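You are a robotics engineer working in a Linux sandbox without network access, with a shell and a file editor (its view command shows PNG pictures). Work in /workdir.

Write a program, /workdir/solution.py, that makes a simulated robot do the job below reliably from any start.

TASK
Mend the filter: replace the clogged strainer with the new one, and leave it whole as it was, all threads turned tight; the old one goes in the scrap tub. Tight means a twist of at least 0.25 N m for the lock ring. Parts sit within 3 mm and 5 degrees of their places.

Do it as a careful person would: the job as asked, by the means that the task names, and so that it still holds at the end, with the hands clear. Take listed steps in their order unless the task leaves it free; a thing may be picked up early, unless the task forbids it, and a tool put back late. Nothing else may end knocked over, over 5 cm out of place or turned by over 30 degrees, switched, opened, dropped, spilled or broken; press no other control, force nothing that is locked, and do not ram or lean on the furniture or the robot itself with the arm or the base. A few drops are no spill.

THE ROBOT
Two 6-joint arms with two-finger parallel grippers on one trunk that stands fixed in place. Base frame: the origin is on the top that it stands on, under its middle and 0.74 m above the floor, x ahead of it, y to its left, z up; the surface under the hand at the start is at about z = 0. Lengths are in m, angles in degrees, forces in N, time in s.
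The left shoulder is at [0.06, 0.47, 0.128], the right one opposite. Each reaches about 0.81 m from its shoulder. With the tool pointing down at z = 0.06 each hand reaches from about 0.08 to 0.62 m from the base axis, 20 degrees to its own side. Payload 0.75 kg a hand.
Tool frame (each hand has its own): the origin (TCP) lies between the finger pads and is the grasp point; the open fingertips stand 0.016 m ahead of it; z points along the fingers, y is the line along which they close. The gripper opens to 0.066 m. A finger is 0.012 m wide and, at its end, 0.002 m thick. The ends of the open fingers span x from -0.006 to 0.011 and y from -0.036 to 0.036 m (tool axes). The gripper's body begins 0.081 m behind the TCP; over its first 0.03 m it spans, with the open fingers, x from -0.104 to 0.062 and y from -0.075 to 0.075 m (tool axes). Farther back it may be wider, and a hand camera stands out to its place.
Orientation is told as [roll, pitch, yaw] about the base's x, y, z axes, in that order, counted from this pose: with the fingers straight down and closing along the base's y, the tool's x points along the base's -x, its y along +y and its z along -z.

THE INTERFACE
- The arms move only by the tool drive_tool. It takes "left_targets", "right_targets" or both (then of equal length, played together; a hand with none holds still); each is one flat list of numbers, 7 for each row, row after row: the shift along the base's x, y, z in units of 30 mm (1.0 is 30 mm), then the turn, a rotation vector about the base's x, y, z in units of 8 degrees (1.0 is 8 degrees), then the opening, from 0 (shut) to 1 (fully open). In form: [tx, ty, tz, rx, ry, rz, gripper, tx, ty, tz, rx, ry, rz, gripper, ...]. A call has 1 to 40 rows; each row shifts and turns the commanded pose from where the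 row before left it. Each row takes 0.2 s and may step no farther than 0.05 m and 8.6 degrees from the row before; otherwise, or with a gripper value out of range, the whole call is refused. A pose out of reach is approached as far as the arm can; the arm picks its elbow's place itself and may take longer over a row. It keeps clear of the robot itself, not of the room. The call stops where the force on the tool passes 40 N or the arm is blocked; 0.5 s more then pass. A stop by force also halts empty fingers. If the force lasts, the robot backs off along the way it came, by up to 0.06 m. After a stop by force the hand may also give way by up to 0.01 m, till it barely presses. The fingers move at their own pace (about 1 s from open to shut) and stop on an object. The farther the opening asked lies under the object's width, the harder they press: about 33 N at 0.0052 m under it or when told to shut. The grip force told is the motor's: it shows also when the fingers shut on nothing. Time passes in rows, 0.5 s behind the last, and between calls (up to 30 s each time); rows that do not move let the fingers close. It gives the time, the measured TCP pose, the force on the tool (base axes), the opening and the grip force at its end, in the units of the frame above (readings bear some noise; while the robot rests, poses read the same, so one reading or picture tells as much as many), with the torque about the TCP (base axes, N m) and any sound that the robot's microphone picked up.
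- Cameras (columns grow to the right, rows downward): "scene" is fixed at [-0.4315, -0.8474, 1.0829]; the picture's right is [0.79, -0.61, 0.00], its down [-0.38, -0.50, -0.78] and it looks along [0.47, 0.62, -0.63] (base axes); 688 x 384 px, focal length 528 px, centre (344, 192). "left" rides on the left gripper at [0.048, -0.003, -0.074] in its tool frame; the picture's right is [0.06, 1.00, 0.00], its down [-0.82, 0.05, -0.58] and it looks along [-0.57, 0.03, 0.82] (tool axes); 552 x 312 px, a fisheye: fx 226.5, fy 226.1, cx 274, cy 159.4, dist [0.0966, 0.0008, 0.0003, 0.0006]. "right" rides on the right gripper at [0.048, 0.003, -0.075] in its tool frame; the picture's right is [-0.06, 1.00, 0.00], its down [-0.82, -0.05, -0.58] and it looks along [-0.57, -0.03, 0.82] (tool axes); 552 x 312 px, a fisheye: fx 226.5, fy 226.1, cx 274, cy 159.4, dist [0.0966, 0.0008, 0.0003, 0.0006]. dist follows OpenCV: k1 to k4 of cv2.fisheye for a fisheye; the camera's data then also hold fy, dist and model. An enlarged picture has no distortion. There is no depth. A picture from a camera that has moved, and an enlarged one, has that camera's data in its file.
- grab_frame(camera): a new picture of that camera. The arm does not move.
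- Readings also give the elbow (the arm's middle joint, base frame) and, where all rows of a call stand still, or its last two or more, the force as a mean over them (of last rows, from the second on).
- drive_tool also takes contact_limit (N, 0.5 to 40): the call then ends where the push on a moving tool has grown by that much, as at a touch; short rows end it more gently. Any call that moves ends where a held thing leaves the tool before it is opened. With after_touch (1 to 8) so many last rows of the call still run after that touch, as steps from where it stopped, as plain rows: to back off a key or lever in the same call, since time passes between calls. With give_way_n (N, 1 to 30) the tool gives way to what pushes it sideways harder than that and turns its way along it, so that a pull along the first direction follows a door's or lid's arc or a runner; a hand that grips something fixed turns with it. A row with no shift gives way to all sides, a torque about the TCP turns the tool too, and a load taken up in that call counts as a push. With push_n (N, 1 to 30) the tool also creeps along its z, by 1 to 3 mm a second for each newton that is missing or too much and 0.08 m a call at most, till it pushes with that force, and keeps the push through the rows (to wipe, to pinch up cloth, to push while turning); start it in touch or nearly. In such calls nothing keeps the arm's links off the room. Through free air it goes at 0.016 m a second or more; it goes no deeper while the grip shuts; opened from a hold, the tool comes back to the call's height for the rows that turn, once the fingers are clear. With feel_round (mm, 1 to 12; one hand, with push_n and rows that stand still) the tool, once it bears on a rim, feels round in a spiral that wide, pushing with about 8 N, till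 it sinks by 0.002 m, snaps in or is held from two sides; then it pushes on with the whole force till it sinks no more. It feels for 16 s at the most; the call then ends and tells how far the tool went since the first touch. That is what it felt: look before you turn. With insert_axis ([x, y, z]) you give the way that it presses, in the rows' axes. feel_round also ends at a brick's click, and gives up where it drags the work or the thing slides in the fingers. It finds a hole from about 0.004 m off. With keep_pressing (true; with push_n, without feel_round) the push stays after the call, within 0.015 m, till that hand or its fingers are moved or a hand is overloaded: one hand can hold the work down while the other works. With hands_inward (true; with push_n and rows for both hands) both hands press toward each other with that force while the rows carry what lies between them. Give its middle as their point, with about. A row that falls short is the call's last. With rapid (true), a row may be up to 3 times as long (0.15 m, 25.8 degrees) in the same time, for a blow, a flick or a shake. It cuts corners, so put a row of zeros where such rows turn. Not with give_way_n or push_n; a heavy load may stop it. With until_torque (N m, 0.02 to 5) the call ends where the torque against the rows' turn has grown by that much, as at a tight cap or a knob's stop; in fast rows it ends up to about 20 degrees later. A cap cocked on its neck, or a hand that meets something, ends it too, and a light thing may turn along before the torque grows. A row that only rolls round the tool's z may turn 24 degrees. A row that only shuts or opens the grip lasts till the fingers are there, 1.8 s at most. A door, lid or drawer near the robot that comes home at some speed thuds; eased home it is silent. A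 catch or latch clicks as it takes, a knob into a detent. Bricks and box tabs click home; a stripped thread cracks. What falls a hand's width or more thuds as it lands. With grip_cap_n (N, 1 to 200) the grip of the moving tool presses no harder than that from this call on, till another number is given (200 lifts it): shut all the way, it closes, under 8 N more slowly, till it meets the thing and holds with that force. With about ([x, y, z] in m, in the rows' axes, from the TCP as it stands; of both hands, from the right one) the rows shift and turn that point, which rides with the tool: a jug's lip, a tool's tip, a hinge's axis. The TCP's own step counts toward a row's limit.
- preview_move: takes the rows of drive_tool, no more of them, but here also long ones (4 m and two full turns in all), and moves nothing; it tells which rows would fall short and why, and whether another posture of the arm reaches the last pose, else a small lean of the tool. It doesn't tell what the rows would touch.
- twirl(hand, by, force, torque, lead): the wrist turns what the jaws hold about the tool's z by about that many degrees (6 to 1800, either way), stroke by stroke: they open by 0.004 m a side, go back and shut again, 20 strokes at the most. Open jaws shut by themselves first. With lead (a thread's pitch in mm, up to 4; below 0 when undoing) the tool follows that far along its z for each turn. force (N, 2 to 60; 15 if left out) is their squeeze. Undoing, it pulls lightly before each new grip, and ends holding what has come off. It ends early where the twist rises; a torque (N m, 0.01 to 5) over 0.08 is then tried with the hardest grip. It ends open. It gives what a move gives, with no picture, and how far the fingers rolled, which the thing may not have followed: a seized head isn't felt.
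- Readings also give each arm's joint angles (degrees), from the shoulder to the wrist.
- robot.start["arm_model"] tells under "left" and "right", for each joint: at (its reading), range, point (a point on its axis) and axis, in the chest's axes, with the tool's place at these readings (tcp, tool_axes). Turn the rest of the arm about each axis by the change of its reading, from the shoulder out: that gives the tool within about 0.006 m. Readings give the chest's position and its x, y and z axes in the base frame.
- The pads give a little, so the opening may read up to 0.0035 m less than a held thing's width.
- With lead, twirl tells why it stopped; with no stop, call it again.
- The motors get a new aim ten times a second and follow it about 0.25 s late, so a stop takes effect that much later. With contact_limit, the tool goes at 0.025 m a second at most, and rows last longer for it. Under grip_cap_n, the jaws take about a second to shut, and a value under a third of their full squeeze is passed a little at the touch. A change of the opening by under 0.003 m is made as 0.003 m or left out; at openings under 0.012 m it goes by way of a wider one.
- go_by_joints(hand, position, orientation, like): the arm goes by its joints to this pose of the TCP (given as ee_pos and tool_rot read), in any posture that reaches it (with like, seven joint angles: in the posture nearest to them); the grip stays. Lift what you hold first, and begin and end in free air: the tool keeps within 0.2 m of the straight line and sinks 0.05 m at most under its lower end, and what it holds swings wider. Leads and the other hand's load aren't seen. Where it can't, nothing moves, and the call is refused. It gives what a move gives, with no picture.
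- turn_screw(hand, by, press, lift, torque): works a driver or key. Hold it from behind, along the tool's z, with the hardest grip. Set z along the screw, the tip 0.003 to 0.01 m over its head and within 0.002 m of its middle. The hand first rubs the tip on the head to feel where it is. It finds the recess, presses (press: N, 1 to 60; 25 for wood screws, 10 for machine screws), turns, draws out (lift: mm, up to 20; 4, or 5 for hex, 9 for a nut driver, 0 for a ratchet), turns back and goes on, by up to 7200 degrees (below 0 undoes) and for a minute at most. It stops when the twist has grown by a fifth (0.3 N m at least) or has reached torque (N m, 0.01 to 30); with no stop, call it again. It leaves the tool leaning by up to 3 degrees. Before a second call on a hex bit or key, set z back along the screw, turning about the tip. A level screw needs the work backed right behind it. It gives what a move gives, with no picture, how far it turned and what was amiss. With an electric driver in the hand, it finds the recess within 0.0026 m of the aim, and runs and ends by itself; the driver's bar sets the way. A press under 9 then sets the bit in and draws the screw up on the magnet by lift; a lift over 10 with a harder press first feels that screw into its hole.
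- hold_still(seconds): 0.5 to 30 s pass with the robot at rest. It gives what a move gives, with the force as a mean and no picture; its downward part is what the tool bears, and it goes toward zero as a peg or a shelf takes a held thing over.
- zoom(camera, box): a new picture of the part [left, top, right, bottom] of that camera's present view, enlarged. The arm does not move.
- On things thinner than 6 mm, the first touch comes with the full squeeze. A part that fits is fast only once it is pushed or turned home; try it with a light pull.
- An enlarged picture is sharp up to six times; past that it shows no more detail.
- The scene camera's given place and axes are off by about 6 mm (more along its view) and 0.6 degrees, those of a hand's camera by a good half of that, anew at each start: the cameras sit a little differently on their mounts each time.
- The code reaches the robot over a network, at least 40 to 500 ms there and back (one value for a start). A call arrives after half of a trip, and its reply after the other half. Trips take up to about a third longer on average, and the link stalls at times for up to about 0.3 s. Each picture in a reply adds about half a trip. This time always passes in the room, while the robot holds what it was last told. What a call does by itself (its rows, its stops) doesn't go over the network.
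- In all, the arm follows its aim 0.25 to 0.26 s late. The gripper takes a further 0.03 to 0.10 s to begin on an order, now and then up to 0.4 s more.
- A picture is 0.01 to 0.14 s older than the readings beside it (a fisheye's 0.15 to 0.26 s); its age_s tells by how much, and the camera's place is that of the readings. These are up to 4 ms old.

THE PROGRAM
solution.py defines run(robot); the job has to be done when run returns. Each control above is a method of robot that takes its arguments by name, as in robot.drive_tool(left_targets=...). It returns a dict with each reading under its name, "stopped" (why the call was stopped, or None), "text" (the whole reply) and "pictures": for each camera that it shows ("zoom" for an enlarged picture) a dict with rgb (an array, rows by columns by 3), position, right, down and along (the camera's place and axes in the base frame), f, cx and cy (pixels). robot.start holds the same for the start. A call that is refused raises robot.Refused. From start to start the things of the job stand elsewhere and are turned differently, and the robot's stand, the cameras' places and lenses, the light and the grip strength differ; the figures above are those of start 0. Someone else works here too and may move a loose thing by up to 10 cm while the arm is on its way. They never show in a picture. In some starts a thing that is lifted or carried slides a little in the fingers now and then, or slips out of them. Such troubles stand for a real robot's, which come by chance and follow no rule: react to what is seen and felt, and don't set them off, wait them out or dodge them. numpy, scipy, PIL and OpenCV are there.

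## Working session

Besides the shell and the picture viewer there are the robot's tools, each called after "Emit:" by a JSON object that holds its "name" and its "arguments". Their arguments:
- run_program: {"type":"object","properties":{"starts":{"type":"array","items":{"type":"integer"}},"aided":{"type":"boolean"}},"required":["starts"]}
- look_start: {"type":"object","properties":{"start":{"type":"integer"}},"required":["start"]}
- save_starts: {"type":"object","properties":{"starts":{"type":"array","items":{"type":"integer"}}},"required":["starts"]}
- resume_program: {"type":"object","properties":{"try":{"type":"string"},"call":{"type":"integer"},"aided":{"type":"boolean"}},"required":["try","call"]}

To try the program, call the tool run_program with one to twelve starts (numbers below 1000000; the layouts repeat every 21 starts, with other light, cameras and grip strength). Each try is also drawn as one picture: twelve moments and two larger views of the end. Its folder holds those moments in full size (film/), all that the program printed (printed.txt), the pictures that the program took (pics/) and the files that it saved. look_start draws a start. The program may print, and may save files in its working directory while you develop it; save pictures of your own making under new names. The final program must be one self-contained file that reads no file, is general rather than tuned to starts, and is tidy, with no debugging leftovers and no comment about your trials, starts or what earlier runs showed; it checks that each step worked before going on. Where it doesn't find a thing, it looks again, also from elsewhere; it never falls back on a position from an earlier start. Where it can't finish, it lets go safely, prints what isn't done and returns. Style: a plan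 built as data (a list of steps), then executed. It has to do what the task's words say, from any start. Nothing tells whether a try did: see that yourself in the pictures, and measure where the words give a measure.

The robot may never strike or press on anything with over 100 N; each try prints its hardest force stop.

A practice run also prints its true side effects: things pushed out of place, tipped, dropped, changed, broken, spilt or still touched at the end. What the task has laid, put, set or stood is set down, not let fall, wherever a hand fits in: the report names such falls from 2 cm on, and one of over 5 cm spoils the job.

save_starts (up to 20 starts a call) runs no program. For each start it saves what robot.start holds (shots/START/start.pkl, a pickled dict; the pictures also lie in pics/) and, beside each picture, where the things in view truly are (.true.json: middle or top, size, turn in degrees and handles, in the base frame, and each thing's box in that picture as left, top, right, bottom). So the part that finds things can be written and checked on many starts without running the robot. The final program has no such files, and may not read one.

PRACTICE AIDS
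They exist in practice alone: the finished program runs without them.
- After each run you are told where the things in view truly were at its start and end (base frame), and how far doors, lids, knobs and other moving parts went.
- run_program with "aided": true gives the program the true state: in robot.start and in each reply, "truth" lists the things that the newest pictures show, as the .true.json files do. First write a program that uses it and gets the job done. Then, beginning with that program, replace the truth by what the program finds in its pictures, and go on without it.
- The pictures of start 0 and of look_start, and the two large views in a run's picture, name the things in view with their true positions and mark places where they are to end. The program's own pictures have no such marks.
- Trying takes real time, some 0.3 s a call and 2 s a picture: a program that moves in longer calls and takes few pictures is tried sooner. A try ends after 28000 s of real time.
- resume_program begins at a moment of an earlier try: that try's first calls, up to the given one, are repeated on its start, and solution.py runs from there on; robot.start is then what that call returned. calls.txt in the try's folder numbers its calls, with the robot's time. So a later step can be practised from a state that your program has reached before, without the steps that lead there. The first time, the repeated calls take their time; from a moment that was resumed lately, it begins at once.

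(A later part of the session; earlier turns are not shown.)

```bash
cd /workdir; ls; cat dev/e25.py; cat dev/build.sh; grep -n "def fell_back" -A140 src/6job.py | head -220
```

```text
__pycache__
dev
old
pics
runs
shots
solution.py
src
start0
w
DROP={}
_leave=Job.leave
def _l(self,arm):
    held=self.cell.family(arm)[:1]
    if held and DROP.get(held[0].name,0)>1 and arm in self.ways_out and self.ways_out[arm][2,3]-arm.pose()[2,3]>0.03:
        arm.go(moved(arm.pose(),UP*MM*DROP.pop(held[0].name)),speed=0.015,free=False); arm.set_fingers(arm.opening+0.012); arm.set_fingers(0.0); raise Trouble('dropped on purpose')
    _leave(self,arm)
Job.leave=_l
def run(robot):
    rb=Log(robot); DBG['rb']=rb
    now=rb.start; rb.start=pickle.load(open('/workdir/shots/46/start.pkl','rb'))
    J=Job(rb); R=J.right; C=J.cell
    for a in C.arms.values(): a.told=None; a.read(now); a.resync()
    R.set_fingers(0.06); R.go(R.eased_into_reach(moved(R.pose(),UP*0.05)),speed=0.015); J.withdraw('right')
    attempt(J,PLAN[0])
    def lose(): J.lid.put(frame(),IN_HAND,R); C.missing.add(J.lid)
    def rec(tag):
        try: J.recover(); r='ok'
        except Trouble as e: r=str(e)
        print(tag,r,'lid on',getattr(J.lid.parent,'name',J.lid.parent),[t.name for t in C.missing],(J.canister.point()*1e3).round())
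    J.seat_in(J.lid,SEATS['lid','canister'],frame(UP*LID_HEIGHT))
    lose(); rec('A')
    lose(); J.canister.base=moved(J.canister.base,(0.05,-0.04,0)); rec('B1'); rec('B2')
    print('lid off',attempt(J,PLAN[2])); DROP['lid']=15
    print('lid on',attempt(J,PLAN[7])); tr(rb,'canister','lid','ring')
#!/bin/bash
cd /workdir; if [ -z "$1" ]; then cat src/*.py | grep -v '^ *\(state\|say\)(' > solution.py; else cat src/*.py dev/dbg.py "$@" > solution.py; fi; python3 -m py_compile solution.py
171:    def fell_back(self, part):
172-        """Whether a lost part is seen in one of its seats."""
173-        for (name, holder), seat in SEATS.items():
174-            if name == part.name and holder != "board":
175-                arm = self.right if "socket" in holder else self.left
176-                self.cell.travel(arm, lookout(*LOOKOUTS[arm.side][0]))
177-                self.seat_in(part, seat, seat.poses[0])
178-                self.cell.missing.discard(part)
179-                if self.cell.look(arm, part, good=SURE):
180-                    return True
181-                self.cell.missing.add(part)
182-        return False
183-
184-    def retrace(self, part):
185-        """Look for a lost part: in its seats first, then everywhere."""
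186-        if not self.fell_back(part):
187-            if part is self.lid:
188-                self.ring.put(frame(), doubt(1, 1, 16, 4, 4), part, 19 * MM)
189-            self.cell.find(self.left if part.name == "old strainer" else self.right, part)
190-
191-    def account_for_lid(self):
192-        """A lost lid may hide what it fell on; where no bare canister was found, it is taken to be on it."""
193-        if self.lid in self.cell.missing and not self.fell_back(self.lid):
194-            self.withdraw("right")
195-            if self.canister in self.cell.missing:
196-                seat = SEATS["lid", "canister"]
197-                self.seat_in(self.lid, seat, seat.poses[0])
198-                self.cell.missing.discard(self.lid)
199-
200-    # Choosing how to hold
201-
202-    def station(self, arm, grasp, poses, depth, opening, part, holder=None):
203-        """The cost and the pose of the handiest way round to have a held part at one of the poses."""
204-        options = []
205-        for pose, spin in product(poses, SPINS):
206-            tool = pose @ spin @ grasp
207-            stops = [backed(tool), tool, moved(tool, UP * depth)]
208-            options.append((arm.awkwardness(*stops), pose @ spin, stops))
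209-        hand, load = hand_cloud(opening), carry(inverse(part.pose()), self.cell.outlines(part))
210-        own = self.cell.family(part)
211-        fitting = self.cell.family(holder) if holder is self.canister else holder.lineage() if holder else []
212-        around_hand, around_load = self.cell.obstacles(arm, own), self.cell.obstacles(arm, own + fitting)
213-        best = np.inf, None
214-        for cost, pose, (off, on, up) in sorted(options, key=lambda option: option[0]):
215-            if cost >= best[0]:
216-                break
217-            hands = np.vstack([carry(tool, hand) for tool in (off, backed(on, STANDOFF / 2), on, up)])
218-            gaps = clearances(hands, around_hand)
219-            if holder:
220-                loads = np.vstack([carry(pose, load) + UP * rise for rise in (2 * MM, depth / 2, depth)])
221-                gaps = np.r_[gaps, clearances(loads, around_load)[1:]]
222-            cost += (((ROOM - gaps) / (10 * MM)) ** 2).sum() if gaps.min() > 0.5 * MM else np.inf
223-            best = min(best, (cost, pose), key=lambda option: option[0])
224-        return best
225-
226-    def seat_station(self, arm, grasp, part, seat):
227-        holder = self.things[seat.holder]
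228-        poses = [holder.pose() @ pose for pose in seat.poses]
229-        opening = GRIPS[part.name].width + PLAY
230-        return self.station(arm, grasp, poses, seat.depth + HOVER, opening, part, holder)
231-
232-    def depth_of(self, part):
233-        """How far a part must rise from where it is to be free."""
234-        seat = part.parent and SEATS[part.name, part.parent.name]
235-        return seat.depth + HOVER if seat else 50 * MM
236-
237-    def choose_grasp(self, arm, part, seat):
238-        """The tool in the part's frame that suits best both where the part is and where it goes.
239-
240-        A strainer may be taken by either end; the second pose is that in the part's frame once
241-        the held end counts as its top.
242-        """
243-        grip, best = GRIPS[part.name], (np.inf, None, None)
244-        ends = [np.eye(4)] + [end_for_end(part)] * ("strainer" in part.name and not upright(part.pose()))
245-        for lean, cost in LEANS.items():
246-            grasp = grasp_pose(grip.height, lean)
247-            if cost < best[0]:
248-                cost += self.seat_station(arm, grasp, part, seat)[0]
249-            for end in ends if cost < best[0] else ():
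250-                more, pose = self.station(arm, grasp, [part.pose() @ end], self.depth_of(part),
251-                                          grip.width + PLAY, part)
252-                if cost + more < best[0]:
253-                    best = cost + more, inverse(part.pose()) @ pose @ grasp, grasp
254-        return best[1:] if best[0] < np.inf else None
255-
256-    # Taking hold
257-
258-    def reach(self, arm, thing, grasp, opening):
259-        """Bring the open fingers round a thing, to a pose in its frame."""
260-        def tool_at(way):
261-            tool = backed(thing.pose() @ grasp, way)
262-            return arm.eased_into_reach(tool) if way else tool
263-
264-        self.cell.travel(arm, tool_at(STANDOFF))
265-        arm.set_fingers(opening)
266-        for _ in range(3):
267-            self.expect(arm, thing)
268-            if length(gap(arm.pose(), tool_at(STANDOFF))[:3]) < 5 * MM:
269-                break
270-            self.cell.travel(arm, tool_at(STANDOFF), speed=0.015)
271-        self.ways_out[arm] = arm.pose()
272-        for way in (25 * MM, 0.0):
273-            arm.go(tool_at(way), speed=0.015)
274-            self.expect(arm, thing)
275-            arm.settle(tool_at(way), PAD)
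276-        state(arm, "reached", tool_at(0))
277-
278-    def grips(self, arm, width):
279-        return -4 * MM < arm.opening - width < 2.5 * MM
280-
281-    def clasp(self, arm, width, force):
282-        if arm.set_fingers(0.0, grip_cap_n=force):
283-            arm.set_fingers(0.0)
284-        if not self.grips(arm, width):
285-            raise Trouble(f"the {arm.side} fingers did not close on a width of {width / MM:.0f} mm")
286-
287-    def leave(self, arm):
288-        """Go back out the way the hand came in."""
289-        if arm in self.ways_out:
290-            arm.go(self.ways_out[arm], speed=0.015, free=not self.cell.family(arm))
291-            del self.ways_out[arm]
292-
293-    def let_go(self, arm, opening):
294-        arm.set_fingers(opening)
295-        self.ways_out[arm] = arm.eased_into_reach(backed(arm.pose()))
296-        self.leave(arm)
297-
298-    def take(self, arm, part, seat):
299-        """Pick a part up and lift it clear."""
300-        grip, depth, origin = GRIPS[part.name], self.depth_of(part), part.parent
301-        grasp = self.choose_grasp(arm, part, seat)
302-        if not grasp:
303-            raise Trouble(f"no way to hold the {part.name}")
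304-        in_part, in_turned_part = grasp
305-        self.reach(arm, part, in_part, grip.width + PLAY)
306-        self.clasp(arm, grip.width, grip.force)
307-        held = inverse(arm.pose()) @ part.pose() @ in_part @ inverse(in_turned_part)
308-        pinch, axis = carry(held, UP * grip.height), held[:3, 2]
309-        held = moved(held, pinch * (0, -1, 0), swing(axis, unit(axis * (1, 0, 1))), about=pinch)
310-        part.put(held, IN_HAND, arm, grip.height)
311-        if part is self.lid:
```

Emit:
{"name": "resume_program", "arguments": {"try": "059_start46", "call": 238, "aided": true}}

```text
start 46: the program ran to its end; ended at 1825 s after 642 calls; force stops 0; side effects: none; picture: runs/061_start46/film.png
truly, at the start (base frame, m): filter canister middle [0.222, 0.054, 0.058], turned -91.0 degrees; strainer middle [0.176, -0.25, 0.069], turned -149.0 degrees; filter lid middle [0.222, 0.054, 0.136], turned -91.0 degrees; lock ring middle [0.222, 0.054, 0.112], turned -91.0 degrees; red magnet middle [0.222, 0.054, 0.111], turned -91.0 degrees; scrap tub top [0.217, 0.269, 0.004], turned -105.0 degrees; leaflet middle [0.469, 0.374, 0.133], turned -97.0 degrees; scrap tub middle [0.217, 0.269, 0.025], turned -105.0 degrees; service board middle [0.238, -0.234, 0.027], turned -96.0 degrees; plug middle [0.642, -0.66, 0.134], turned -90.0 degrees
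truly, at the end (base frame, m): filter canister middle [0.218, 0.049, 0.058], turned -83.0 degrees; strainer middle [0.175, -0.25, 0.069], turned -149.0 degrees; filter lid middle [0.219, 0.05, 0.136], turned -52.0 degrees; lock ring middle [0.218, 0.049, 0.121], turned -130.0 degrees; red magnet middle [0.219, 0.05, 0.111], turned -61.0 degrees; scrap tub top [0.217, 0.269, 0.004], turned -105.0 degrees; scrap tub middle [0.217, 0.269, 0.025], turned -105.0 degrees; leaflet middle [0.469, 0.374, 0.133], turned -97.0 degrees; service board middle [0.237, -0.234, 0.027], turned -97.0 degrees
A ok lid on canister [] [208.  58.   0.]
B1 the lid is nowhere to be seen lid on None ['lid'] [ 270. -133.   -0.]
B2 the lid is nowhere to be seen lid on None ['lid'] [ 172. -253.   -0.]
Trying to undo the ring and take off the lid with the magnet: no way to hold the lid
Trying to undo the ring and take off the lid with the magnet: the lid is nowhere to be seen
Trying to undo the ring and take off the lid with the magnet: the canister is nowhere to be seen
lid off True
Trying to put the lid back with the magnet: dropped on purpose
lid on True
```

```bash
cd /workdir; sed -n 1,170p src/6job.py
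```

```text
# ------------------------------------------------------------------------------------- the job

STANDOFF, HOVER, PLAY = 55 * MM, 12 * MM, 18 * MM
FIRST_LIFT, FIRST_TWIST = 30 * MM, 15 * DEG
TOO_HEAVY = 7.5  # N: more than the lid weighs, less than the whole filter
SPINS = [frame(turn=UP * angle * DEG) for angle in range(0, 360, 15)]
IN_HAND, SLID = doubt(2, 0.4, 2, 1, 3), doubt(3, 0.3, 5, 0.7, 6)
SETTLED = doubt(1.5, 1.5, 3, 1.5, 1.5)
# Heights over the canister's foot, and that of a loose ring hanging on the lifted lid.
LID_HEIGHT, RING_NEARLY_TIGHT, RING_FREE = 116.2 * MM, 103.4 * MM, 110.8 * MM
RING_HANGING = -14.1 * MM
RISE_PER_RADIAN = 3 * MM / (2 * np.pi)
RING_WIDTH, CANISTER_WIDTH = 58.7 * MM, 57.6 * MM
LIGHT_GRIP, HARDEST_GRIP = 6, 200
# Twists in N m, beyond what it takes to run the ring along its thread.
SEATED, TIGHT, FIRM, BINDING = 0.1, 0.32, 0.44, 0.45
STROKES = 24
TRIES = 8

# How a part is held: its width there, the height at which the pads lie, the squeeze in N, and
# how far over its seat it is let go.
Grip = namedtuple("Grip", "width height force release")
# Where a part goes: the holder, the part's possible poses in the holder's frame, how far it
# must rise to come free, and by how much its middle may be off.
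Seat = namedtuple("Seat", "holder poses depth slack")


def flat(span, height=0.0):
    return [frame(UP * height, UP * angle * DEG) for angle in range(0, span, 6)]


def on_side(span, height, dip=0.0):
    return [pose @ frame(turn=(0, 90 * DEG + dip, 0)) for pose in flat(span, height)]


def furnish(cell):
    """Tell the cell what things there are, how they fit together and how to search for them."""
    standing, loose = doubt(25, 25), doubt(0.8, 0.8, 1, 0.7, 0.7)
    cell.add("trunk", [TRUNK])
    cell.add("canister", [CANISTER], search=Search(
        [[(KNOB, LID_HEIGHT, ["red"])], [(CANISTER, 0, ["black", "hole"])]],
        [np.eye(4)], standing, proof=FAIR))
    cell.add("valves", [VALVES], "canister")
    cell.add("board", [PLATE], search=Search(
        [[(PLATE, 0, ["slate", "black", "bore", "hole"])]], flat(90), doubt(25, 25, 0, 0, 0, 6), 4))
    cell.add("wide socket", [WIDE_SOCKET], "board", (60, 60, 0))
    cell.add("narrow socket", [NARROW_SOCKET], "board", (60, -60, 0))
    cell.add("stub", [STUB], "board", (-55, 55, 0))
    cell.add("tub", [TUB_FLOOR, *TUB_WALLS], search=Search(
        [[(TUB_MOUTH, 0, ["yellow"])]], flat(180), doubt(25, 25, 0, 0, 0, 6)))
    strainer_rests = [frame(UP * 6 * MM)] + on_side(180, 19 * MM)
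    cell.add("new strainer", [NEW_STRAINER], search=Search(
        [[(NEW_STRAINER, 0, ["white", "mesh", "grey"])]], strainer_rests, doubt(25, 25, 4)))
    cell.add("old strainer", [OLD_STRAINER], "canister", (0, 0, 12), loose, Search(
        [[(OLD_STRAINER, 0, ["dirt"])]], strainer_rests, doubt(25, 25, 4)))
    cell.add("sheath", [SHEATH], "canister", (0, 0, 40), loose, Search(
        [[(SHEATH, 0, ["black", "hole"])]], on_side(360, 15 * MM, -4 * DEG), standing))
    cell.add("lid", [LID], "canister", (0, 0, 116.2), doubt(0.2, 0.2, 0.2), Search(
        [[(KNOB, 0, ["red"]), (LID, 0, ["blue", "grey", "mesh", "bore"]),
          (ROD, 0, ["grey", "mesh", "white"])]], on_side(360, 32 * MM), standing))
    cell.add("ring", [RING], "lid", (0, 0, -14.4), doubt(0.2, 0.2, 0.5))
    cell.add("magnet", [KNOB, ROD], "lid", spread=doubt(0, 0, 0.3))
    cell.unseen = {cell.things["trunk"], cell.things["valves"]}


def grasp_pose(height, lean):
    """The tool in a part's frame, its pads at this height of the part's axis."""
    return tool_pose(UP * height, 0.0, lean * DEG) @ frame(-PAD)


def backed(tool, way=STANDOFF):
    return tool @ frame(-UP * way)


def end_for_end(part):
    return frame(UP * part.box[:, 2].max(), (0, np.pi, 0))


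GRIPS = {
    "lid": Grip(42.4 * MM, 49 * MM, 25, -1.5 * MM),
    "sheath": Grip(24 * MM, 107 * MM, 20, 0.5 * MM),
    "old strainer": Grip(36.7 * MM, 115 * MM, 20, 2 * MM),
    "new strainer": Grip(36.7 * MM, 115 * MM, 20, 2 * MM),
}
BENEATH = {"lid": "sheath", "sheath": "old strainer"}
PARKING = {"lid": "narrow socket", "sheath": "wide socket", "old strainer": "tub", "new strainer": "board"}
LEANS = {25: 0.0, 35: 0.3, 15: 0.3, 5: 1.0, 75: 1.0, 85: 1.2, 65: 1.5, 50: 2.0}  # with their costs
TUB_POSES = [frame(UP * 23 * MM, UP * (end + skew) * DEG) @ frame((-foot * MM, 0, 0), (0, 90 * DEG, 0))
             for foot, skew, end in product((66, 76), (0, -18, 18), (0, 180))]
BOARD_POSES = [frame((x * MM, y * MM, 9 * MM)) for x, y in product((-65, -10), (-65, -10))]
SEATS = {
    ("lid", "canister"): Seat("canister", [frame(UP * LID_HEIGHT)], 100 * MM, 3 * MM),
    ("sheath", "canister"): Seat("canister", [frame(UP * 40 * MM)], 92 * MM, 3 * MM),
    ("old strainer", "canister"): Seat("canister", [frame(UP * 12 * MM)], 104 * MM, 3 * MM),
    ("new strainer", "canister"): Seat("canister", [frame(UP * 12 * MM)], 104 * MM, 3 * MM),
    ("lid", "narrow socket"): Seat("narrow socket", [frame(UP * 75.2 * MM)], 45 * MM, 10 * MM),
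    ("sheath", "wide socket"): Seat("wide socket", [frame(UP * 9 * MM)], 45 * MM, 10 * MM),
    ("old strainer", "tub"): Seat("tub", TUB_POSES, 110 * MM, 50 * MM),
    ("new strainer", "board"): Seat("board", BOARD_POSES, 20 * MM, 15 * MM),
}


class Job:
    """The actions that the plan is made of; each one looks before it acts and checks afterwards."""

    def __init__(self, robot):
        self.cell = Cell(robot)
        furnish(self.cell)
        self.belief, self.things = self.cell.belief, self.cell.things
        self.left, self.right = self.cell.arms.values()
        self.canister, self.lid, self.ring = (self.things[name] for name in ("canister", "lid", "ring"))
        self.ways_out, self.running_torques = {}, [0.12]

    # Knowing where things are

    def calibrate(self, side):
        """Learn from the picture of its own fingers how a hand's camera sits."""
        arm = self.cell.arms[side]
        for place in LOOKOUTS[side]:
            self.cell.travel(arm, lookout(*place))
            if self.cell.match(arm, self.cell.picture(arm), arm.fingers, PLAIN, 8) > PLAIN:
                return
        raise Trouble(f"the {side} camera does not show its own fingers")

    def survey(self, side, *names):
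        """Find the things that stand free, where they were or else anywhere."""
        arm = self.cell.arms[side]
        for thing in map(self.things.get, names):
            if thing.parent is None:
                self.cell.travel(arm, lookout(*LOOKOUTS[side][0]))
                proof = self.cell.searches[thing].proof
                if thing in self.cell.missing or not self.cell.look(arm, thing, good=proof):
                    self.cell.find(arm, thing)
        self.withdraw(side)

    def fence_leaflet(self):
        """Keep the hands out of the room behind the tub, where the leaflet stands."""
        self.cell.unseen.add(self.cell.add("leaflet", [LEAFLET_ROOM], place=self.things["tub"].point() / MM))

    def expect(self, arm, thing):
        """Look at a thing close by, and at what it stands on; a part that is gone from there is lost."""
        ground = thing.lineage()[-1]
        heads = dict.fromkeys([ground, thing])
        if self.cell.look(arm, *heads, around=[thing]):
            return
        for head in heads:
            self.belief.loosen(head.name, SHIFTED)
        if self.cell.look(arm, *heads, good=FAIR, around=[thing]):
            return
        if thing is not ground:
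            self.cell.missing.add(thing)
            if not self.cell.look(arm, ground, good=FAIR):
                self.cell.missing.discard(thing)
        raise Trouble(f"the {thing.name} is not where it was")

    def seat_in(self, part, seat, pose):
        """Expect a part in a seat from now on."""
        spread = SETTLED if upright(pose) else LYING / 2
        part.put(pose, spread, self.things[seat.holder], part.box[:, 2].mean())
        if part is self.lid:
            height = RING_FREE - LID_HEIGHT if seat.holder == "canister" else RING_HANGING
            self.ring.put(frame(UP * height), doubt(0.5, 0.5, 2), part)

    def sits(self, part, seat):
        middle, holder = part.box.mean(0), self.things[seat.holder]
        misses = [carry(part.pose(), middle) - carry(holder.pose() @ pose, middle) for pose in seat.poses]
        return not isinstance(part.parent, Arm) and length(np.array(misses)).min() < seat.slack
```

```bash
cd /workdir; sed -n 310,700p src/6job.py
```

```text
        part.put(held, IN_HAND, arm, grip.height)
        if part is self.lid:
            self.ring.put(frame(UP * RING_HANGING), doubt(0.3, 0.3, 1), part)
        self.ways_out[arm] = moved(arm.pose(), UP * depth)
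        if origin is self.canister and part.name in BENEATH:
            self.draw_out(arm, part, self.things[BENEATH[part.name]])
        self.leave(arm)

    def draw_out(self, arm, part, beneath):
        """Lift a part out of the canister alone, rubbing off what clings to it; failing that, put it back.

        The lid turns anticlockwise as it rises, since a ring rubbed the other way catches its thread.
        """
        start = arm.pose()
        raised = moved(start, UP * FIRST_LIFT, UP * FIRST_TWIST * (part is self.lid), part.point())
        rubbing = [moved(raised, 3 * MM * level(turn * 120 * DEG), UP * (-1) ** turn * 10 * DEG, part.point())
                   for turn in range(6)]
        for way in [[]] + [rubbing] * 5:
            arm.go(*way, raised, speed=0.008, free=False)
            state(arm, "lifted", raised)
            if part is self.lid and self.ring_holds_on(arm, start):
                break
            if not self.clings(beneath, arm, start):
                arm.go(self.ways_out[arm], speed=0.012)
                if not self.clings(beneath, arm, start):
                    return
        arm.go(start, moved(start, -UP * 15 * MM), start, speed=0.008, free=False)
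        seat = SEATS[part.name, "canister"]
        self.seat_in(part, seat, seat.poses[0])
        self.let_go(arm, GRIPS[part.name].width + PLAY)
        raise Trouble(f"the {part.name} does not come out alone")

    def ring_holds_on(self, arm, start):
        """Whether the canister has come up with the lid, or the magnet alone while the ring stayed down."""
        left_behind = RING_FREE - LID_HEIGHT - RING_HANGING - gap(start, arm.pose())[2]
        return -arm.force[2] > TOO_HEAVY or self.cell.seems_raised(arm, self.ring, left_behind)

    def clings(self, thing, arm, start):
        """Whether a thing in the canister has risen along with the hand."""
        self.belief.loosen("canister", SHIFTED / 3)
        return thing.parent is self.canister and self.cell.seems_raised(
            self.cell.other(arm), thing, gap(start, arm.pose())[2])

    # Setting down

    def watch(self, arm, part, holder, slide):
        """Measure a held part and what it goes into; whether both show.

        Over the canister, which the part often hides, the other hand's camera helps from the side.
        The bare board need not show: it may lie behind a level hand's camera, and has room to spare.
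        """
        if not self.grips(arm, GRIPS[part.name].width):
            raise Trouble(f"the {part.name} has left the fingers")
        heads, seen = (part, holder.lineage()[-1]), []
        self.belief.loosen(part.name, slide)
        self.cell.unsettle(heads[1])
        for viewer in [arm] + [self.cell.other(arm)] * (holder is self.canister):
            view = self.cell.picture(viewer, self.cell.outlines(part, holder))
            seen.append([self.cell.match(viewer, view, self.cell.family(head), LIKELY, 6) > LIKELY
                         for head in heads])
        part_seen, holder_seen = np.any(seen, axis=0)
        return part_seen and (holder_seen or holder.name == "board")

    def set_down(self, arm, part, seat):
        """Line a held part up over its seat, lower it in stages under watch, and let go."""
        holder, grip = self.things[seat.holder], GRIPS[part.name]
        pose = self.seat_station(arm, inverse(part.pose()) @ arm.pose(), part, seat)[1]
        if pose is None:
            raise Trouble(f"no way to bring the {part.name} to the {holder.name}")
        seated = inverse(holder.pose()) @ pose
        foot = UP * carry(inverse(part.pose()), self.cell.outlines(part))[:, 2].min()

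        def tool_at(rise):
            return moved(holder.pose() @ seated, UP * rise) @ inverse(part.pose()) @ arm.pose()

        def miss(rise):
            return carry(part.pose(), foot) - carry(holder.pose() @ seated, foot) - UP * rise

        def correct(rise, tries):
            arm.settle(tool_at(rise), carry(inverse(arm.pose()) @ part.pose(), foot), tries)

        self.cell.travel(arm, tool_at(seat.depth + HOVER + 5 * MM))
        rise = seat.depth + 6 * MM
        for slide in (SLID, SLID / 3, SLID / 3, SLID / 3, SLID / 3):
            if not self.watch(arm, part, holder, slide):
                raise Trouble(f"the {part.name} is not seen over the {holder.name}")
            state(arm, f"hover {(miss(rise) / MM).round(1)}"); relative(part, holder)
            if length(miss(rise) * (1, 1, 0.5)) < 2 * MM:
                break
            if length(miss(rise)) > 5 * MM:
                arm.go(tool_at(rise), speed=0.01)
            correct(rise, 2)
        self.ways_out[arm] = moved(arm.pose(), UP * 6 * MM)
        for rise in (seat.depth - 7 * MM, 45 * MM, 15 * MM, grip.release):
            if rise < seat.depth - 6 * MM:
                arm.go(tool_at(rise), speed=0.01)
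                self.watch(arm, part, holder, SLID / 4)
                state(arm, f"rise {rise / MM:.0f} {(miss(rise) / MM).round(1)}"); relative(part, holder)
                if length(miss(rise)[:2]) > 2.5 * MM or miss(rise)[2] > 4 * MM:
                    correct(rise, 2)
                if miss(rise)[2] > 5 * MM:
                    raise Trouble(f"the {part.name} does not go down into the {holder.name}")
        correct(grip.release, 2)
        state(arm, f"release {(miss(0) / MM).round(1)}")
        self.seat_in(part, seat, seated)
        self.let_go(arm, grip.width + PLAY)

    def bring(self, arm, part, seat):
        """Bring a part to a seat and see that it sits there."""
        if part.parent is not arm:
            self.take(arm, part, seat)
        self.set_down(arm, part, seat)
        if not upright(arm.pose()):
            self.cell.travel(arm, lookout(*LOOKOUTS[arm.side][0]))
        self.expect(arm, part)
        if not self.sits(part, seat):
            raise Trouble(f"the {part.name} does not sit right in the {seat.holder}")

    def move(self, side, name, holder):
        """Move a part; one that has strayed out of the hand's reach, the other hand puts in the canister."""
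        arm, part, seat = self.cell.arms[side], self.things[name], SEATS[name, holder]
        helper, strayed = self.cell.other(arm), part.parent is None and not self.sits(part, seat)
        if part.parent is helper or strayed and not self.choose_grasp(arm, part, seat):
            self.withdraw(side)
            self.bring(helper, part, SEATS[name, "canister"])
            self.withdraw(helper.side)
        if not self.sits(part, seat):
            self.bring(arm, part, seat)

    def stand_up(self, side, name):
        """Stand a lying strainer on the board, where it can be taken from above."""
        arm, part, seat = self.cell.arms[side], self.things[name], SEATS[name, "board"]
        lying = part.parent is None and not upright(part.pose())
        if part.parent is arm or lying and self.choose_grasp(arm, part, seat):
            self.bring(arm, part, seat)

    def withdraw(self, side):
        self.cell.travel(self.cell.arms[side], lookout(*RESTS[side]))

    # The lock ring

    def ring_height(self):
        return (inverse(self.canister.pose()) @ self.ring.pose())[2, 3]

    def over_ring(self, facing):
        return tool_pose(self.canister.point(self.ring_height() + 12 * MM), facing) @ frame(-PAD)

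    def set_hands(self):
        """One hand holds the canister, the other straddles the ring; returns its span of facings."""
        grasp = grasp_pose(83 * MM, 85) @ frame(UP * 2 * MM)
        pose = self.station(self.right, grasp, [self.canister.pose()], 0.0, FULL_OPENING, self.canister)[1]
        if pose is None:
            raise Trouble("no room to hold the canister")
        self.reach(self.right, self.canister, inverse(self.canister.pose()) @ pose @ grasp, FULL_OPENING)
        self.clasp(self.right, CANISTER_WIDTH, HARDEST_GRIP)
        low = heading(-self.right.pose()[:3, 2]) + 48 * DEG
        high = min(low + 140 * DEG, self.left.bearing(self.canister.point()) + 155 * DEG)
        straddle = inverse(self.canister.pose()) @ self.over_ring(low)
        self.reach(self.left, self.canister, straddle, FULL_OPENING)
        return low, high

    def clear_hands(self):
        self.let_go(self.left, FULL_OPENING)
        self.let_go(self.right, FULL_OPENING)

    def grip_ring(self, facing):
        """Take the ring anew, after a look at how high it stands."""
        self.left.set_fingers(FULL_OPENING)
        self.left.go(self.over_ring(facing))
        self.belief.loosen("ring", doubt(0, 0, 1))
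        self.expect(self.left, self.canister)
        self.left.settle(self.over_ring(facing), PAD, tries=2)
        self.clasp(self.left, RING_WIDTH, HARDEST_GRIP)
        state(self.left, f"gripped, ring {self.ring_height() / MM:.1f}", self.over_ring(facing))

    def turn_ring(self, angle, draw, speed, **options):
        """Turn the gripped ring along its thread, the hand's aim `draw` higher.

        Returns the stop, if any, and by how much more than the thread's lead the ring has risen.
        """
        arm, gripped, holding = self.left, self.left.pose(), self.right.pose()
        drawn = moved(gripped, UP * draw)
        goal = moved(drawn, UP * RISE_PER_RADIAN * angle, -drawn[:3, 2] * angle, carry(drawn, PAD))
        stop = arm.drive(arm.route([drawn, goal], speed), free=False, **options)
        way = gap(gripped, arm.pose()) - gap(holding, self.right.pose())
        state(arm, f"turned {way[5] / DEG:.1f} rose {way[2] / MM:.1f} twist {self.twist():.2f} R {self.right.torque[2]}", goal)
        self.ring.nudge(min(RISE_PER_RADIAN * way[5], RING_FREE - self.ring_height()))
        if not self.grips(arm, RING_WIDTH):
            raise Trouble("the lock ring has left the fingers")
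        return stop, way[2] - RISE_PER_RADIAN * way[5]

    def twist(self):
        """The twist on the ring beyond that of running it along its thread."""
        return abs(self.left.torque[2]) - np.median(self.running_torques)

    def rest_ring(self, rise):
        """Lower the freed ring and ease the grip: one that is dropped may spin and catch its thread."""
        self.left.go(moved(self.left.pose(), -UP * rise), speed=0.008, free=False)
        self.left.set_fingers(0.0, grip_cap_n=LIGHT_GRIP, rest=3)
        self.ring.nudge(RING_FREE - self.ring_height())

    def undo_ring(self):
        """Break the ring loose in short turns, then run it up till a light pull lifts it off its thread."""
        if self.lid.parent is not self.canister:
            return
        (low, high), loose = self.set_hands(), False
        for _ in range(STROKES):
            self.grip_ring(low)
            if self.ring_height() > RING_FREE - 2.5 * MM:
                rise = self.turn_ring(high - low, 8 * MM, 0.025, until_torque=BINDING)[1]
                if rise > 3.5 * MM:
                    self.rest_ring(rise)
                    self.clear_hands()
                    return
            elif loose:
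                self.left.check(self.turn_ring(high - low, 1 * MM, 0.03)[0])
                self.running_torques.append(abs(self.left.torque[2]))
            else:
                self.turn_ring(12 * DEG, 0.0, 0.008)
                loose = self.twist() < SEATED
        raise Trouble("the lock ring does not come undone")

    def seat_ring(self, span):
        """Turn the gripped ring on in steps, small ones once it resists; returns the greatest twist.

        Fingers that slip roll off the ring, so only a few small steps are made in one grip.
        """
        twists = [0.0]
        while span > 0 and twists[-1] < FIRM and sum(twist > SEATED for twist in twists) < 7:
            step = 2.2 * DEG if max(twists[-3:]) > SEATED else 6 * DEG
            self.turn_ring(-step, 0.0, 0.015)
            twists.append(self.twist())
            span -= step
        return max(twists)

    def tighten_ring(self):
        """Run the ring down its thread and draw it tight; a ring that binds higher up is backed off."""
        (low, high), twists, stops = self.set_hands(), [], [None]
        for _ in range(STROKES):
            self.grip_ring(high)
            owed = (self.ring_height() - RING_NEARLY_TIGHT) / RISE_PER_RADIAN
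            if twists or owed < 45 * DEG:
                twists.append(self.seat_ring(high - low))
                if twists[-1] > FIRM or sum(twist > TIGHT for twist in twists) > 2:
                    print(f"The lock ring is drawn tight with {max(twists):.2f} N m.")
                    self.clear_hands()
                    return
            else:
                stops.append(self.turn_ring(-min(owed, high - low), -1 * MM, 0.025, until_torque=BINDING)[0])
                if all(stops[-2:]):
                    self.grip_ring(low)
                    self.turn_ring(high - low, 3 * MM, 0.025, until_torque=BINDING)
        raise Trouble("the lock ring does not get tight")

    def inspect(self):
        """See that the filter stands whole, with the ring run right down."""
        self.cell.travel(self.left, lookout(*LOOKOUTS["left"][0]))
        self.belief.loosen("ring", doubt(0, 0, 1))
        self.expect(self.left, self.canister)
        say("ring height", self.ring_height() / MM)
        if self.ring_height() > RING_NEARLY_TIGHT + 2 * MM:
            raise Trouble("the lock ring stands too high")

    # When something went wrong

    def free(self, side):
        """Bring a hand out of the work; it keeps a part that it still holds."""
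        arm = self.cell.arms[side]
        arm.call("hold_still", seconds=1)
        for part in self.cell.family(arm)[:1]:
            if not self.grips(arm, GRIPS[part.name].width):
                self.cell.missing.add(part)
        if not self.cell.family(arm):
            arm.set_fingers(max(arm.opening + PLAY, 45 * MM))
        self.leave(arm)
        self.withdraw(side)

    def park(self, side):
        """Set down what a hand still holds: at its parking place, or else straight below."""
        arm = self.cell.arms[side]
        for part in self.cell.family(arm)[:1]:
            try:
                self.set_down(arm, part, SEATS[part.name, PARKING[part.name]])
            except Trouble:
                lowered = moved(arm.pose(), -UP * self.cell.outlines(part)[:, 2].min())
                arm.drive(arm.route([lowered], 0.005), free=False, contact_limit=6)
                part.put(part.pose(), SETTLED)
                self.let_go(arm, FULL_OPENING)
            self.withdraw(side)

    def recover(self):
        """Clear the hands and see anew where everything is."""
        self.free("left")
        self.free("right")
        self.cell.mistrust()
        self.account_for_lid()
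        self.survey("left", "canister", *["tub"] * (len(self.cell.family(self.things["tub"])) == 1))
        self.survey("right", "board")
        for name in GRIPS:
            part = self.things[name]
            if part in self.cell.missing and part.parent:
                self.retrace(part)
                self.withdraw("left")
            elif not part.parent:
                self.survey("left" if name == "old strainer" else "right", name)


Step = namedtuple("Step", "title actions")

PLAN = [
    Step("find the things", [
        (Job.calibrate, "right"), (Job.survey, "right", "board", "new strainer"),
        (Job.calibrate, "left"), (Job.survey, "left", "canister", "tub"), (Job.fence_leaflet,)]),
    Step("have the new strainer standing ready", [
        (Job.stand_up, "right", "new strainer"), (Job.withdraw, "right")]),
    Step("undo the ring and take off the lid with the magnet", [
        (Job.undo_ring,), (Job.withdraw, "left"), (Job.move, "right", "lid", "narrow socket")]),
    Step("take out the sheath", [(Job.move, "right", "sheath", "wide socket")]),
    Step("lay the clogged strainer in the tub", [
        (Job.move, "left", "old strainer", "tub"), (Job.withdraw, "left")]),
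    Step("put the new strainer in", [
        (Job.stand_up, "right", "new strainer"), (Job.move, "right", "new strainer", "canister")]),
    Step("put the sheath back", [(Job.move, "right", "sheath", "canister")]),
    Step("put the lid back with the magnet", [(Job.move, "right", "lid", "canister")]),
    Step("tighten the ring", [(Job.tighten_ring,), (Job.withdraw, "left"), (Job.withdraw, "right"),
                              (Job.inspect,)]),
    Step("clear the hands", [(Job.withdraw, "left"), (Job.withdraw, "right")]),
]
RETREAT = [Step(f"{verb} the {side} hand", [(action, side)])
           for verb, action in (("withdraw", Job.free), ("empty", Job.park)) for side in ("left", "right")]


def attempt(job, step, tries=TRIES):
    """Whether the step worked, at once or after clearing the hands and looking again."""
    for tried in range(tries):
        try:
            if tried:
                job.recover()
            for action, *arguments in step.actions:
                action(job, *arguments)
            return True
        except (Trouble, job.cell.robot.Refused, ValueError) as trouble:
            print(f"Trying to {step.title}: {trouble}")
    return False


def run(robot):
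    job = Job(robot)
    for index, step in enumerate(PLAN):
        if not attempt(job, step):
            for way_out in RETREAT:
                attempt(job, way_out, 1)
            print("Not done:", "; ".join(step.title for step in PLAN[index:]))
            return
    print("The filter is mended.")
```

```bash
cd /workdir; cat src/5cell.py
```

```text
# ------------------------------------------------------------------------------- the workplace

BETWEEN_FINGERS = [150, 20, 400, 160]
# Places to look from and to wait at: x, y, facing and lean.
LOOKOUTS = {
    "left": [(0.20, 0.21, -65, -15), (0.15, 0.28, -70, -15), (0.22, 0.09, -65, 0),
             (0.10, 0.17, -85, -15), (0.32, 0.20, -45, 0), (0.20, 0.30, 0, -15)],
    "right": [(0.25, -0.25, 55, -15), (0.14, -0.27, 70, -15), (0.27, -0.14, 55, 0),
              (0.10, -0.17, 85, -15), (0.37, -0.28, 35, 0), (0.32, -0.40, 15, -15)],
}
RESTS = {"left": (0.20, 0.33, -85, 0), "right": (0.25, -0.34, 90, 0)}
FIELD = 110 * MM
# The joints that can raise a hand on its way, with their costs, and by how many degrees.
LIFTERS, RISES = {1: 0.0, 2: 1.0}, (0, 7, 14, 26)
ROOM = 25 * MM
NUDGE, SHIFTED = doubt(0.7, 0.7, 0.7, 0.4, 0.4, 0.4), doubt(6, 6, 4, 3, 3, 3)
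LYING = doubt(6, 25, 25, 8, 5)

# How to search for a thing: its signs, each a list of (solid, its height, its paints), of which the
# first that it bears at present counts; the poses it may rest in; their spread when upright; in how
# many turns it looks alike; and how much of its outline must show.
Search = namedtuple("Search", "signs rests spread turns proof", defaults=[1, SURE])


def lookout(x, y, facing, lean):
    return tool_pose((x, y, 0.3), facing * DEG, lean * DEG)


class Cell:
    """Both arms and all that is known of the things around them."""

    def __init__(self, robot):
        self.robot, self.belief = robot, Belief()
        self.arms = {}
        self.arms.update({side: Arm(robot, self.belief, side, self.arms) for side in ("left", "right")})
        self.things, self.searches, self.missing = {}, {}, set()
        self.unseen = set()  # rooms to keep out of, which are not looked for in pictures

    def add(self, name, solids, parent=None, place=(0, 0, 0), spread=doubt(0), search=None):
        """A new thing, at a place (mm) on its parent; one that stands free is missing till it is found."""
        thing = self.things[name] = Thing(self.belief, name, solids)
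        thing.put(frame(np.array(place) * MM), spread, self.things.get(parent))
        if search:
            self.searches[thing] = search
            if not parent:
                self.missing.add(thing)
        return thing

    def other(self, arm):
        return next(other for other in self.arms.values() if other is not arm)

    def present(self):
        return [thing for thing in self.things.values() if not self.missing & set(thing.lineage())]

    def visible(self):
        return [thing for thing in self.present() if thing not in self.unseen]

    def family(self, head):
        """The thing or hand's riders, after the thing itself."""
        riders = [thing for thing in self.present() if head in thing.lineage()[1:]]
        return [head] * isinstance(head, Thing) + riders

    # Looking

    def picture(self, arm, points=None):
        """An enlarged picture of the hand's camera, round the points or between the fingers."""
        box = BETWEEN_FINGERS
        if points is not None:
            seen = carry(inverse(arm.camera()), points)
            middle = unit(unit(seen).mean(0)) * np.median(length(seen))
            field = [middle + FIELD / 2 * level(angle) for angle in np.arange(4) * 90 * DEG]
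            pixels = arm.lens.pixels(np.vstack([seen, field]))
            low = np.clip(pixels.min(0) - 8, 0, arm.lens.size - 40)
            box = [int(x) for x in (*low, *np.clip(pixels.max(0) + 8, low + 40, arm.lens.size))]
        return View(self.robot.zoom(camera=arm.side, box=box)["pictures"]["zoom"])

    def outlines(self, *heads):
        return np.vstack([carry(thing.pose(), thing.cloud) for head in heads
                          for thing in self.family(head) if thing not in self.unseen])

    def match(self, arm, view, things, good, tries=3):
        """How well the view shows the things; above `good`, what is known of them is updated."""
        things = [thing for thing in things if thing not in self.unseen]
        if not things:
            return 0.0
        others = self.visible() + arm.fingers + self.other(arm).fingers
        others = [thing for thing in others if thing not in things]
        return fit(self.belief, view, arm, things, others, good, tries)

    def unsettle(self, head):
        """Allow that a thing has been nudged, and that the loose parts in it have shifted."""
        self.belief.loosen(head.name, NUDGE)
        for rider in self.family(head)[1:]:
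            if rider in self.searches:
                self.belief.fade(rider.name, 0.8)

    def mistrust(self):
        """Allow that the arms' errors and the places of the free things were misjudged."""
        for side in self.arms:
            self.belief.loosen(side + " joints", self.belief.spread[side + " joints"] / 2)
        for thing in self.present():
            if not thing.parent:
                self.belief.loosen(thing.name, SHIFTED)

    def look(self, arm, *heads, good=LIKELY, around=()):
        """Whether one new picture shows each of these things about where it is thought to be."""
        view, seen = self.picture(arm, self.outlines(*around or heads)), []
        for head in heads:
            self.unsettle(head)
            seen.append(self.match(arm, view, self.family(head), good) > good)
        return all(seen)

    def seems_raised(self, arm, thing, rise):
        """Whether the colours in a new picture fit a thing better at this rise than where it is expected."""
        view = self.picture(arm, self.outlines(thing.parent))
        self.match(arm, view, [thing.parent], LIKELY)
        shown, paintings = self.visible() + arm.fingers, []
        for step in (rise, -rise):
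            paintings.append(first_hits(as_seen(arm.camera(), shown), view.grid()[0])[3])
            thing.nudge(step)
        telling = paintings[0] != paintings[1]
        misfits = view.misfits()[2::4, 2::4].reshape(len(telling), -1)
        expected, raised = (misfits[telling, painting[telling]].sum() for painting in paintings)
        say("raised?", thing.name, np.round(np.array([expected, raised]) / max(1, telling.sum()), 2), telling.sum())
        return telling.sum() > 60 and raised < 0.85 * expected

    def spot(self, arm, thing):
        """Search the hand's present view for a thing."""
        view = View(self.robot.grab_frame(camera=arm.side)["pictures"][arm.side])
        camera, search = arm.camera(), self.searches[thing]
        self.missing.add(thing)
        tall = [other for other in self.visible() if np.ptp(other.box[:, 2]) > 0.1]
        near = as_seen(camera, arm.fingers + self.family(arm) + tall)
        self.missing.discard(thing)
        solids = [solid for part in self.family(thing) for solid in part.solids]
        sign = next((sign for sign in search.signs if sign[0][0] in solids), search.signs[-1])
        marks = [(solid, height, painted_share(view, near, paints)) for solid, height, paints in sign]
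        for pose in guesses(view, camera, marks, search.rests)[:4]:
            before = self.belief.mean.copy(), self.belief.cov.copy()
            if self.confirm(arm, thing, pose):
                return True
            self.belief.mean, self.belief.cov = before
        self.missing.add(thing)
        return False

    def confirm(self, arm, thing, pose):
        """Whether a close picture shows the thing near this pose; its riders tell how it is turned."""
        search, riders = self.searches[thing], self.family(thing)[1:]
        thing.put(pose, search.spread if upright(pose) else LYING, pivot=thing.box[:, 2].mean())
        points = self.outlines(thing)
        view = self.picture(arm, np.vstack([points + 12 * MM, points - 12 * MM]))
        if search.turns > 1:
            if self.match(arm, view, [thing], SURE, 8) < SURE:
                return False
            merits = []
            for _ in range(search.turns):
                merits.append(self.match(arm, view, riders, np.inf, 0))
                thing.nudge(spin=2 * np.pi / search.turns)
            thing.nudge(spin=2 * np.pi / search.turns * np.argmax(merits))
            if max(merits) < sorted(merits)[-2] + 0.08:
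                return False
        elif riders and self.match(arm, view, [thing] + riders, LIKELY, 8) > LIKELY:
            for rider in riders:
                self.match(arm, view, [rider], SURE, 6)
        return self.match(arm, view, [thing] + riders, search.proof) > search.proof

    def find(self, arm, thing):
        """Search from where the hand is, then from one lookout after another."""
        if self.spot(arm, thing):
            return
        for searcher in (arm, self.other(arm)):
            for place in LOOKOUTS[searcher.side]:
                self.travel(searcher, lookout(*place))
                if self.spot(searcher, thing):
                    return
            self.travel(searcher, lookout(*RESTS[searcher.side]))
        raise Trouble(f"the {thing.name} is nowhere to be seen")

    # Keeping clear

    def obstacles(self, arm, spared=()):
        """The solids of each thing in a hand's way, with the base frame in that thing's frame."""
        other = self.other(arm)
        things = [thing for thing in self.present() + other.fingers
                  if thing not in spared and thing not in self.family(arm)]
        return [(thing.solids, inverse(thing.pose())) for thing in things] + [(HAND, inverse(other.pose()))]

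    def load_cloud(self, arm):
        held = self.family(arm)
        return carry(inverse(arm.pose()), self.outlines(held[0])) if held else np.zeros((0, 3))

    def travel(self, arm, pose, speed=0.03):
        """Go to a pose joint by joint, with the arm raised or by way of its rest if things require."""
        start, goal = arm.angles + arm.misreading(arm.weight), arm.posture(pose)
        if goal is None:
            raise Trouble(f"the {arm.side} arm cannot reach there")
        cloud = np.vstack([hand_cloud(arm.opening), self.load_cloud(arm)])
        obstacles, rest = self.obstacles(arm), arm.posture(lookout(*RESTS[arm.side]))
        detours = []
        for joint, up, down, via in product(LIFTERS, RISES, RISES, ([], [rest])):
            lift = np.eye(6)[joint] * DEG
            effort = LIFTERS[joint] + 0.1 * (up + down) + 4 * len(via)
            detours.append((effort, [start - lift * up, *via, goal - lift * down]))
        best = np.inf, None
        for effort, detour in sorted(detours, key=lambda option: option[0]):
            if effort + 0.7 > best[0]:
                break
            path = [first + share * (last - first) for first, last in zip([start, *detour], [*detour, goal])
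                    for share in eased(arm.stretch(first, last) / speed) if (first != last).any()]
            free = [arm.elbow_free(angles) for angles in [start] + path]
            if free != sorted(free):
                continue
            gaps = np.array([clearances(carry(arm.chain(angles)[0], cloud), obstacles)
                             for angles in [start] + path])
            wanted, least = gaps[[0, -1]].min(0) - 3 * MM, gaps.min(0)
            cost = effort + 1e4 * (((ROOM - gaps) ** 2).sum() + (wanted - least).max().clip(0))
            if cost < best[0] and (least >= wanted.clip(None, 0)).all():
                best = cost, path
        if best[1] is None:
            raise Trouble(f"the {arm.side} hand has no free way")
        arm.follow([angles - arm.misreading(arm.load(angles)) for angles in best[1]])


def hand_cloud(opening):
    fingers = [solid.cloud + (0, side * opening / 2, 0) for side in FINGERS for solid in FINGERS[side]]
    return np.vstack([solid.cloud for solid in HAND] + fingers)


def clearances(points, obstacles):
    """The least distance from the points to the table and to each obstacle, up to ROOM."""
    gaps = [min(ROOM, points[:, 2].min())]
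    for solids, base in obstacles:
        own, least = carry(base, points), ROOM
        for solid in solids:
            near = own[((own > solid.box.min(0) - ROOM) & (own < solid.box.max(0) + ROOM)).all(1)]
            least = solid.distance(near).min(initial=least)
        gaps.append(least)
    return np.array(gaps)
```

```bash
cd /workdir; dev/build.sh; cp solution.py w/final_d.py; rm -rf w/src_062; cp -r src w/src_062; awk 'length>110' solution.py | wc -l; wc -l solution.py; grep -n -E "state\(|say\(|relative\(|DBG|pickle|open\(" solution.py; diff w/final_c.py solution.py; python3 -m pyflakes solution.py 2>/dev/null
```

```text
0
1816 solution.py
195:        with np.errstate(all="ignore"):
240:        with np.errstate(all="ignore"):
1331,1332c1331,1332
<     def retrace(self, part):
<         """Look for a lost part: in its seats first, then everywhere."""
---
>     def fell_back(self, part):
>         """Whether a lost part is seen in one of its seats."""
1340c1340
<                     return
---
>                     return True
1342,1344c1342,1358
<         if part is self.lid:
<             self.ring.put(frame(), doubt(1, 1, 16, 4, 4), part, 19 * MM)
<         self.cell.find(self.left if part.name == "old strainer" else self.right, part)
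---
>         return False
> 
>     def retrace(self, part):
>         """Look for a lost part: in its seats first, then everywhere."""
>         if not self.fell_back(part):
>             if part is self.lid:
>                 self.ring.put(frame(), doubt(1, 1, 16, 4, 4), part, 19 * MM)
>             self.cell.find(self.left if part.name == "old strainer" else self.right, part)
> 
>     def account_for_lid(self):
>         """A lost lid may hide what it fell on; where no bare canister was found, it is taken to be on it."""
>         if self.lid in self.cell.missing and not self.fell_back(self.lid):
>             self.withdraw("right")
>             if self.canister in self.cell.missing:
>                 seat = SEATS["lid", "canister"]
>                 self.seat_in(self.lid, seat, seat.poses[0])
>                 self.cell.missing.discard(self.lid)
1742a1757
>         self.account_for_lid()
```

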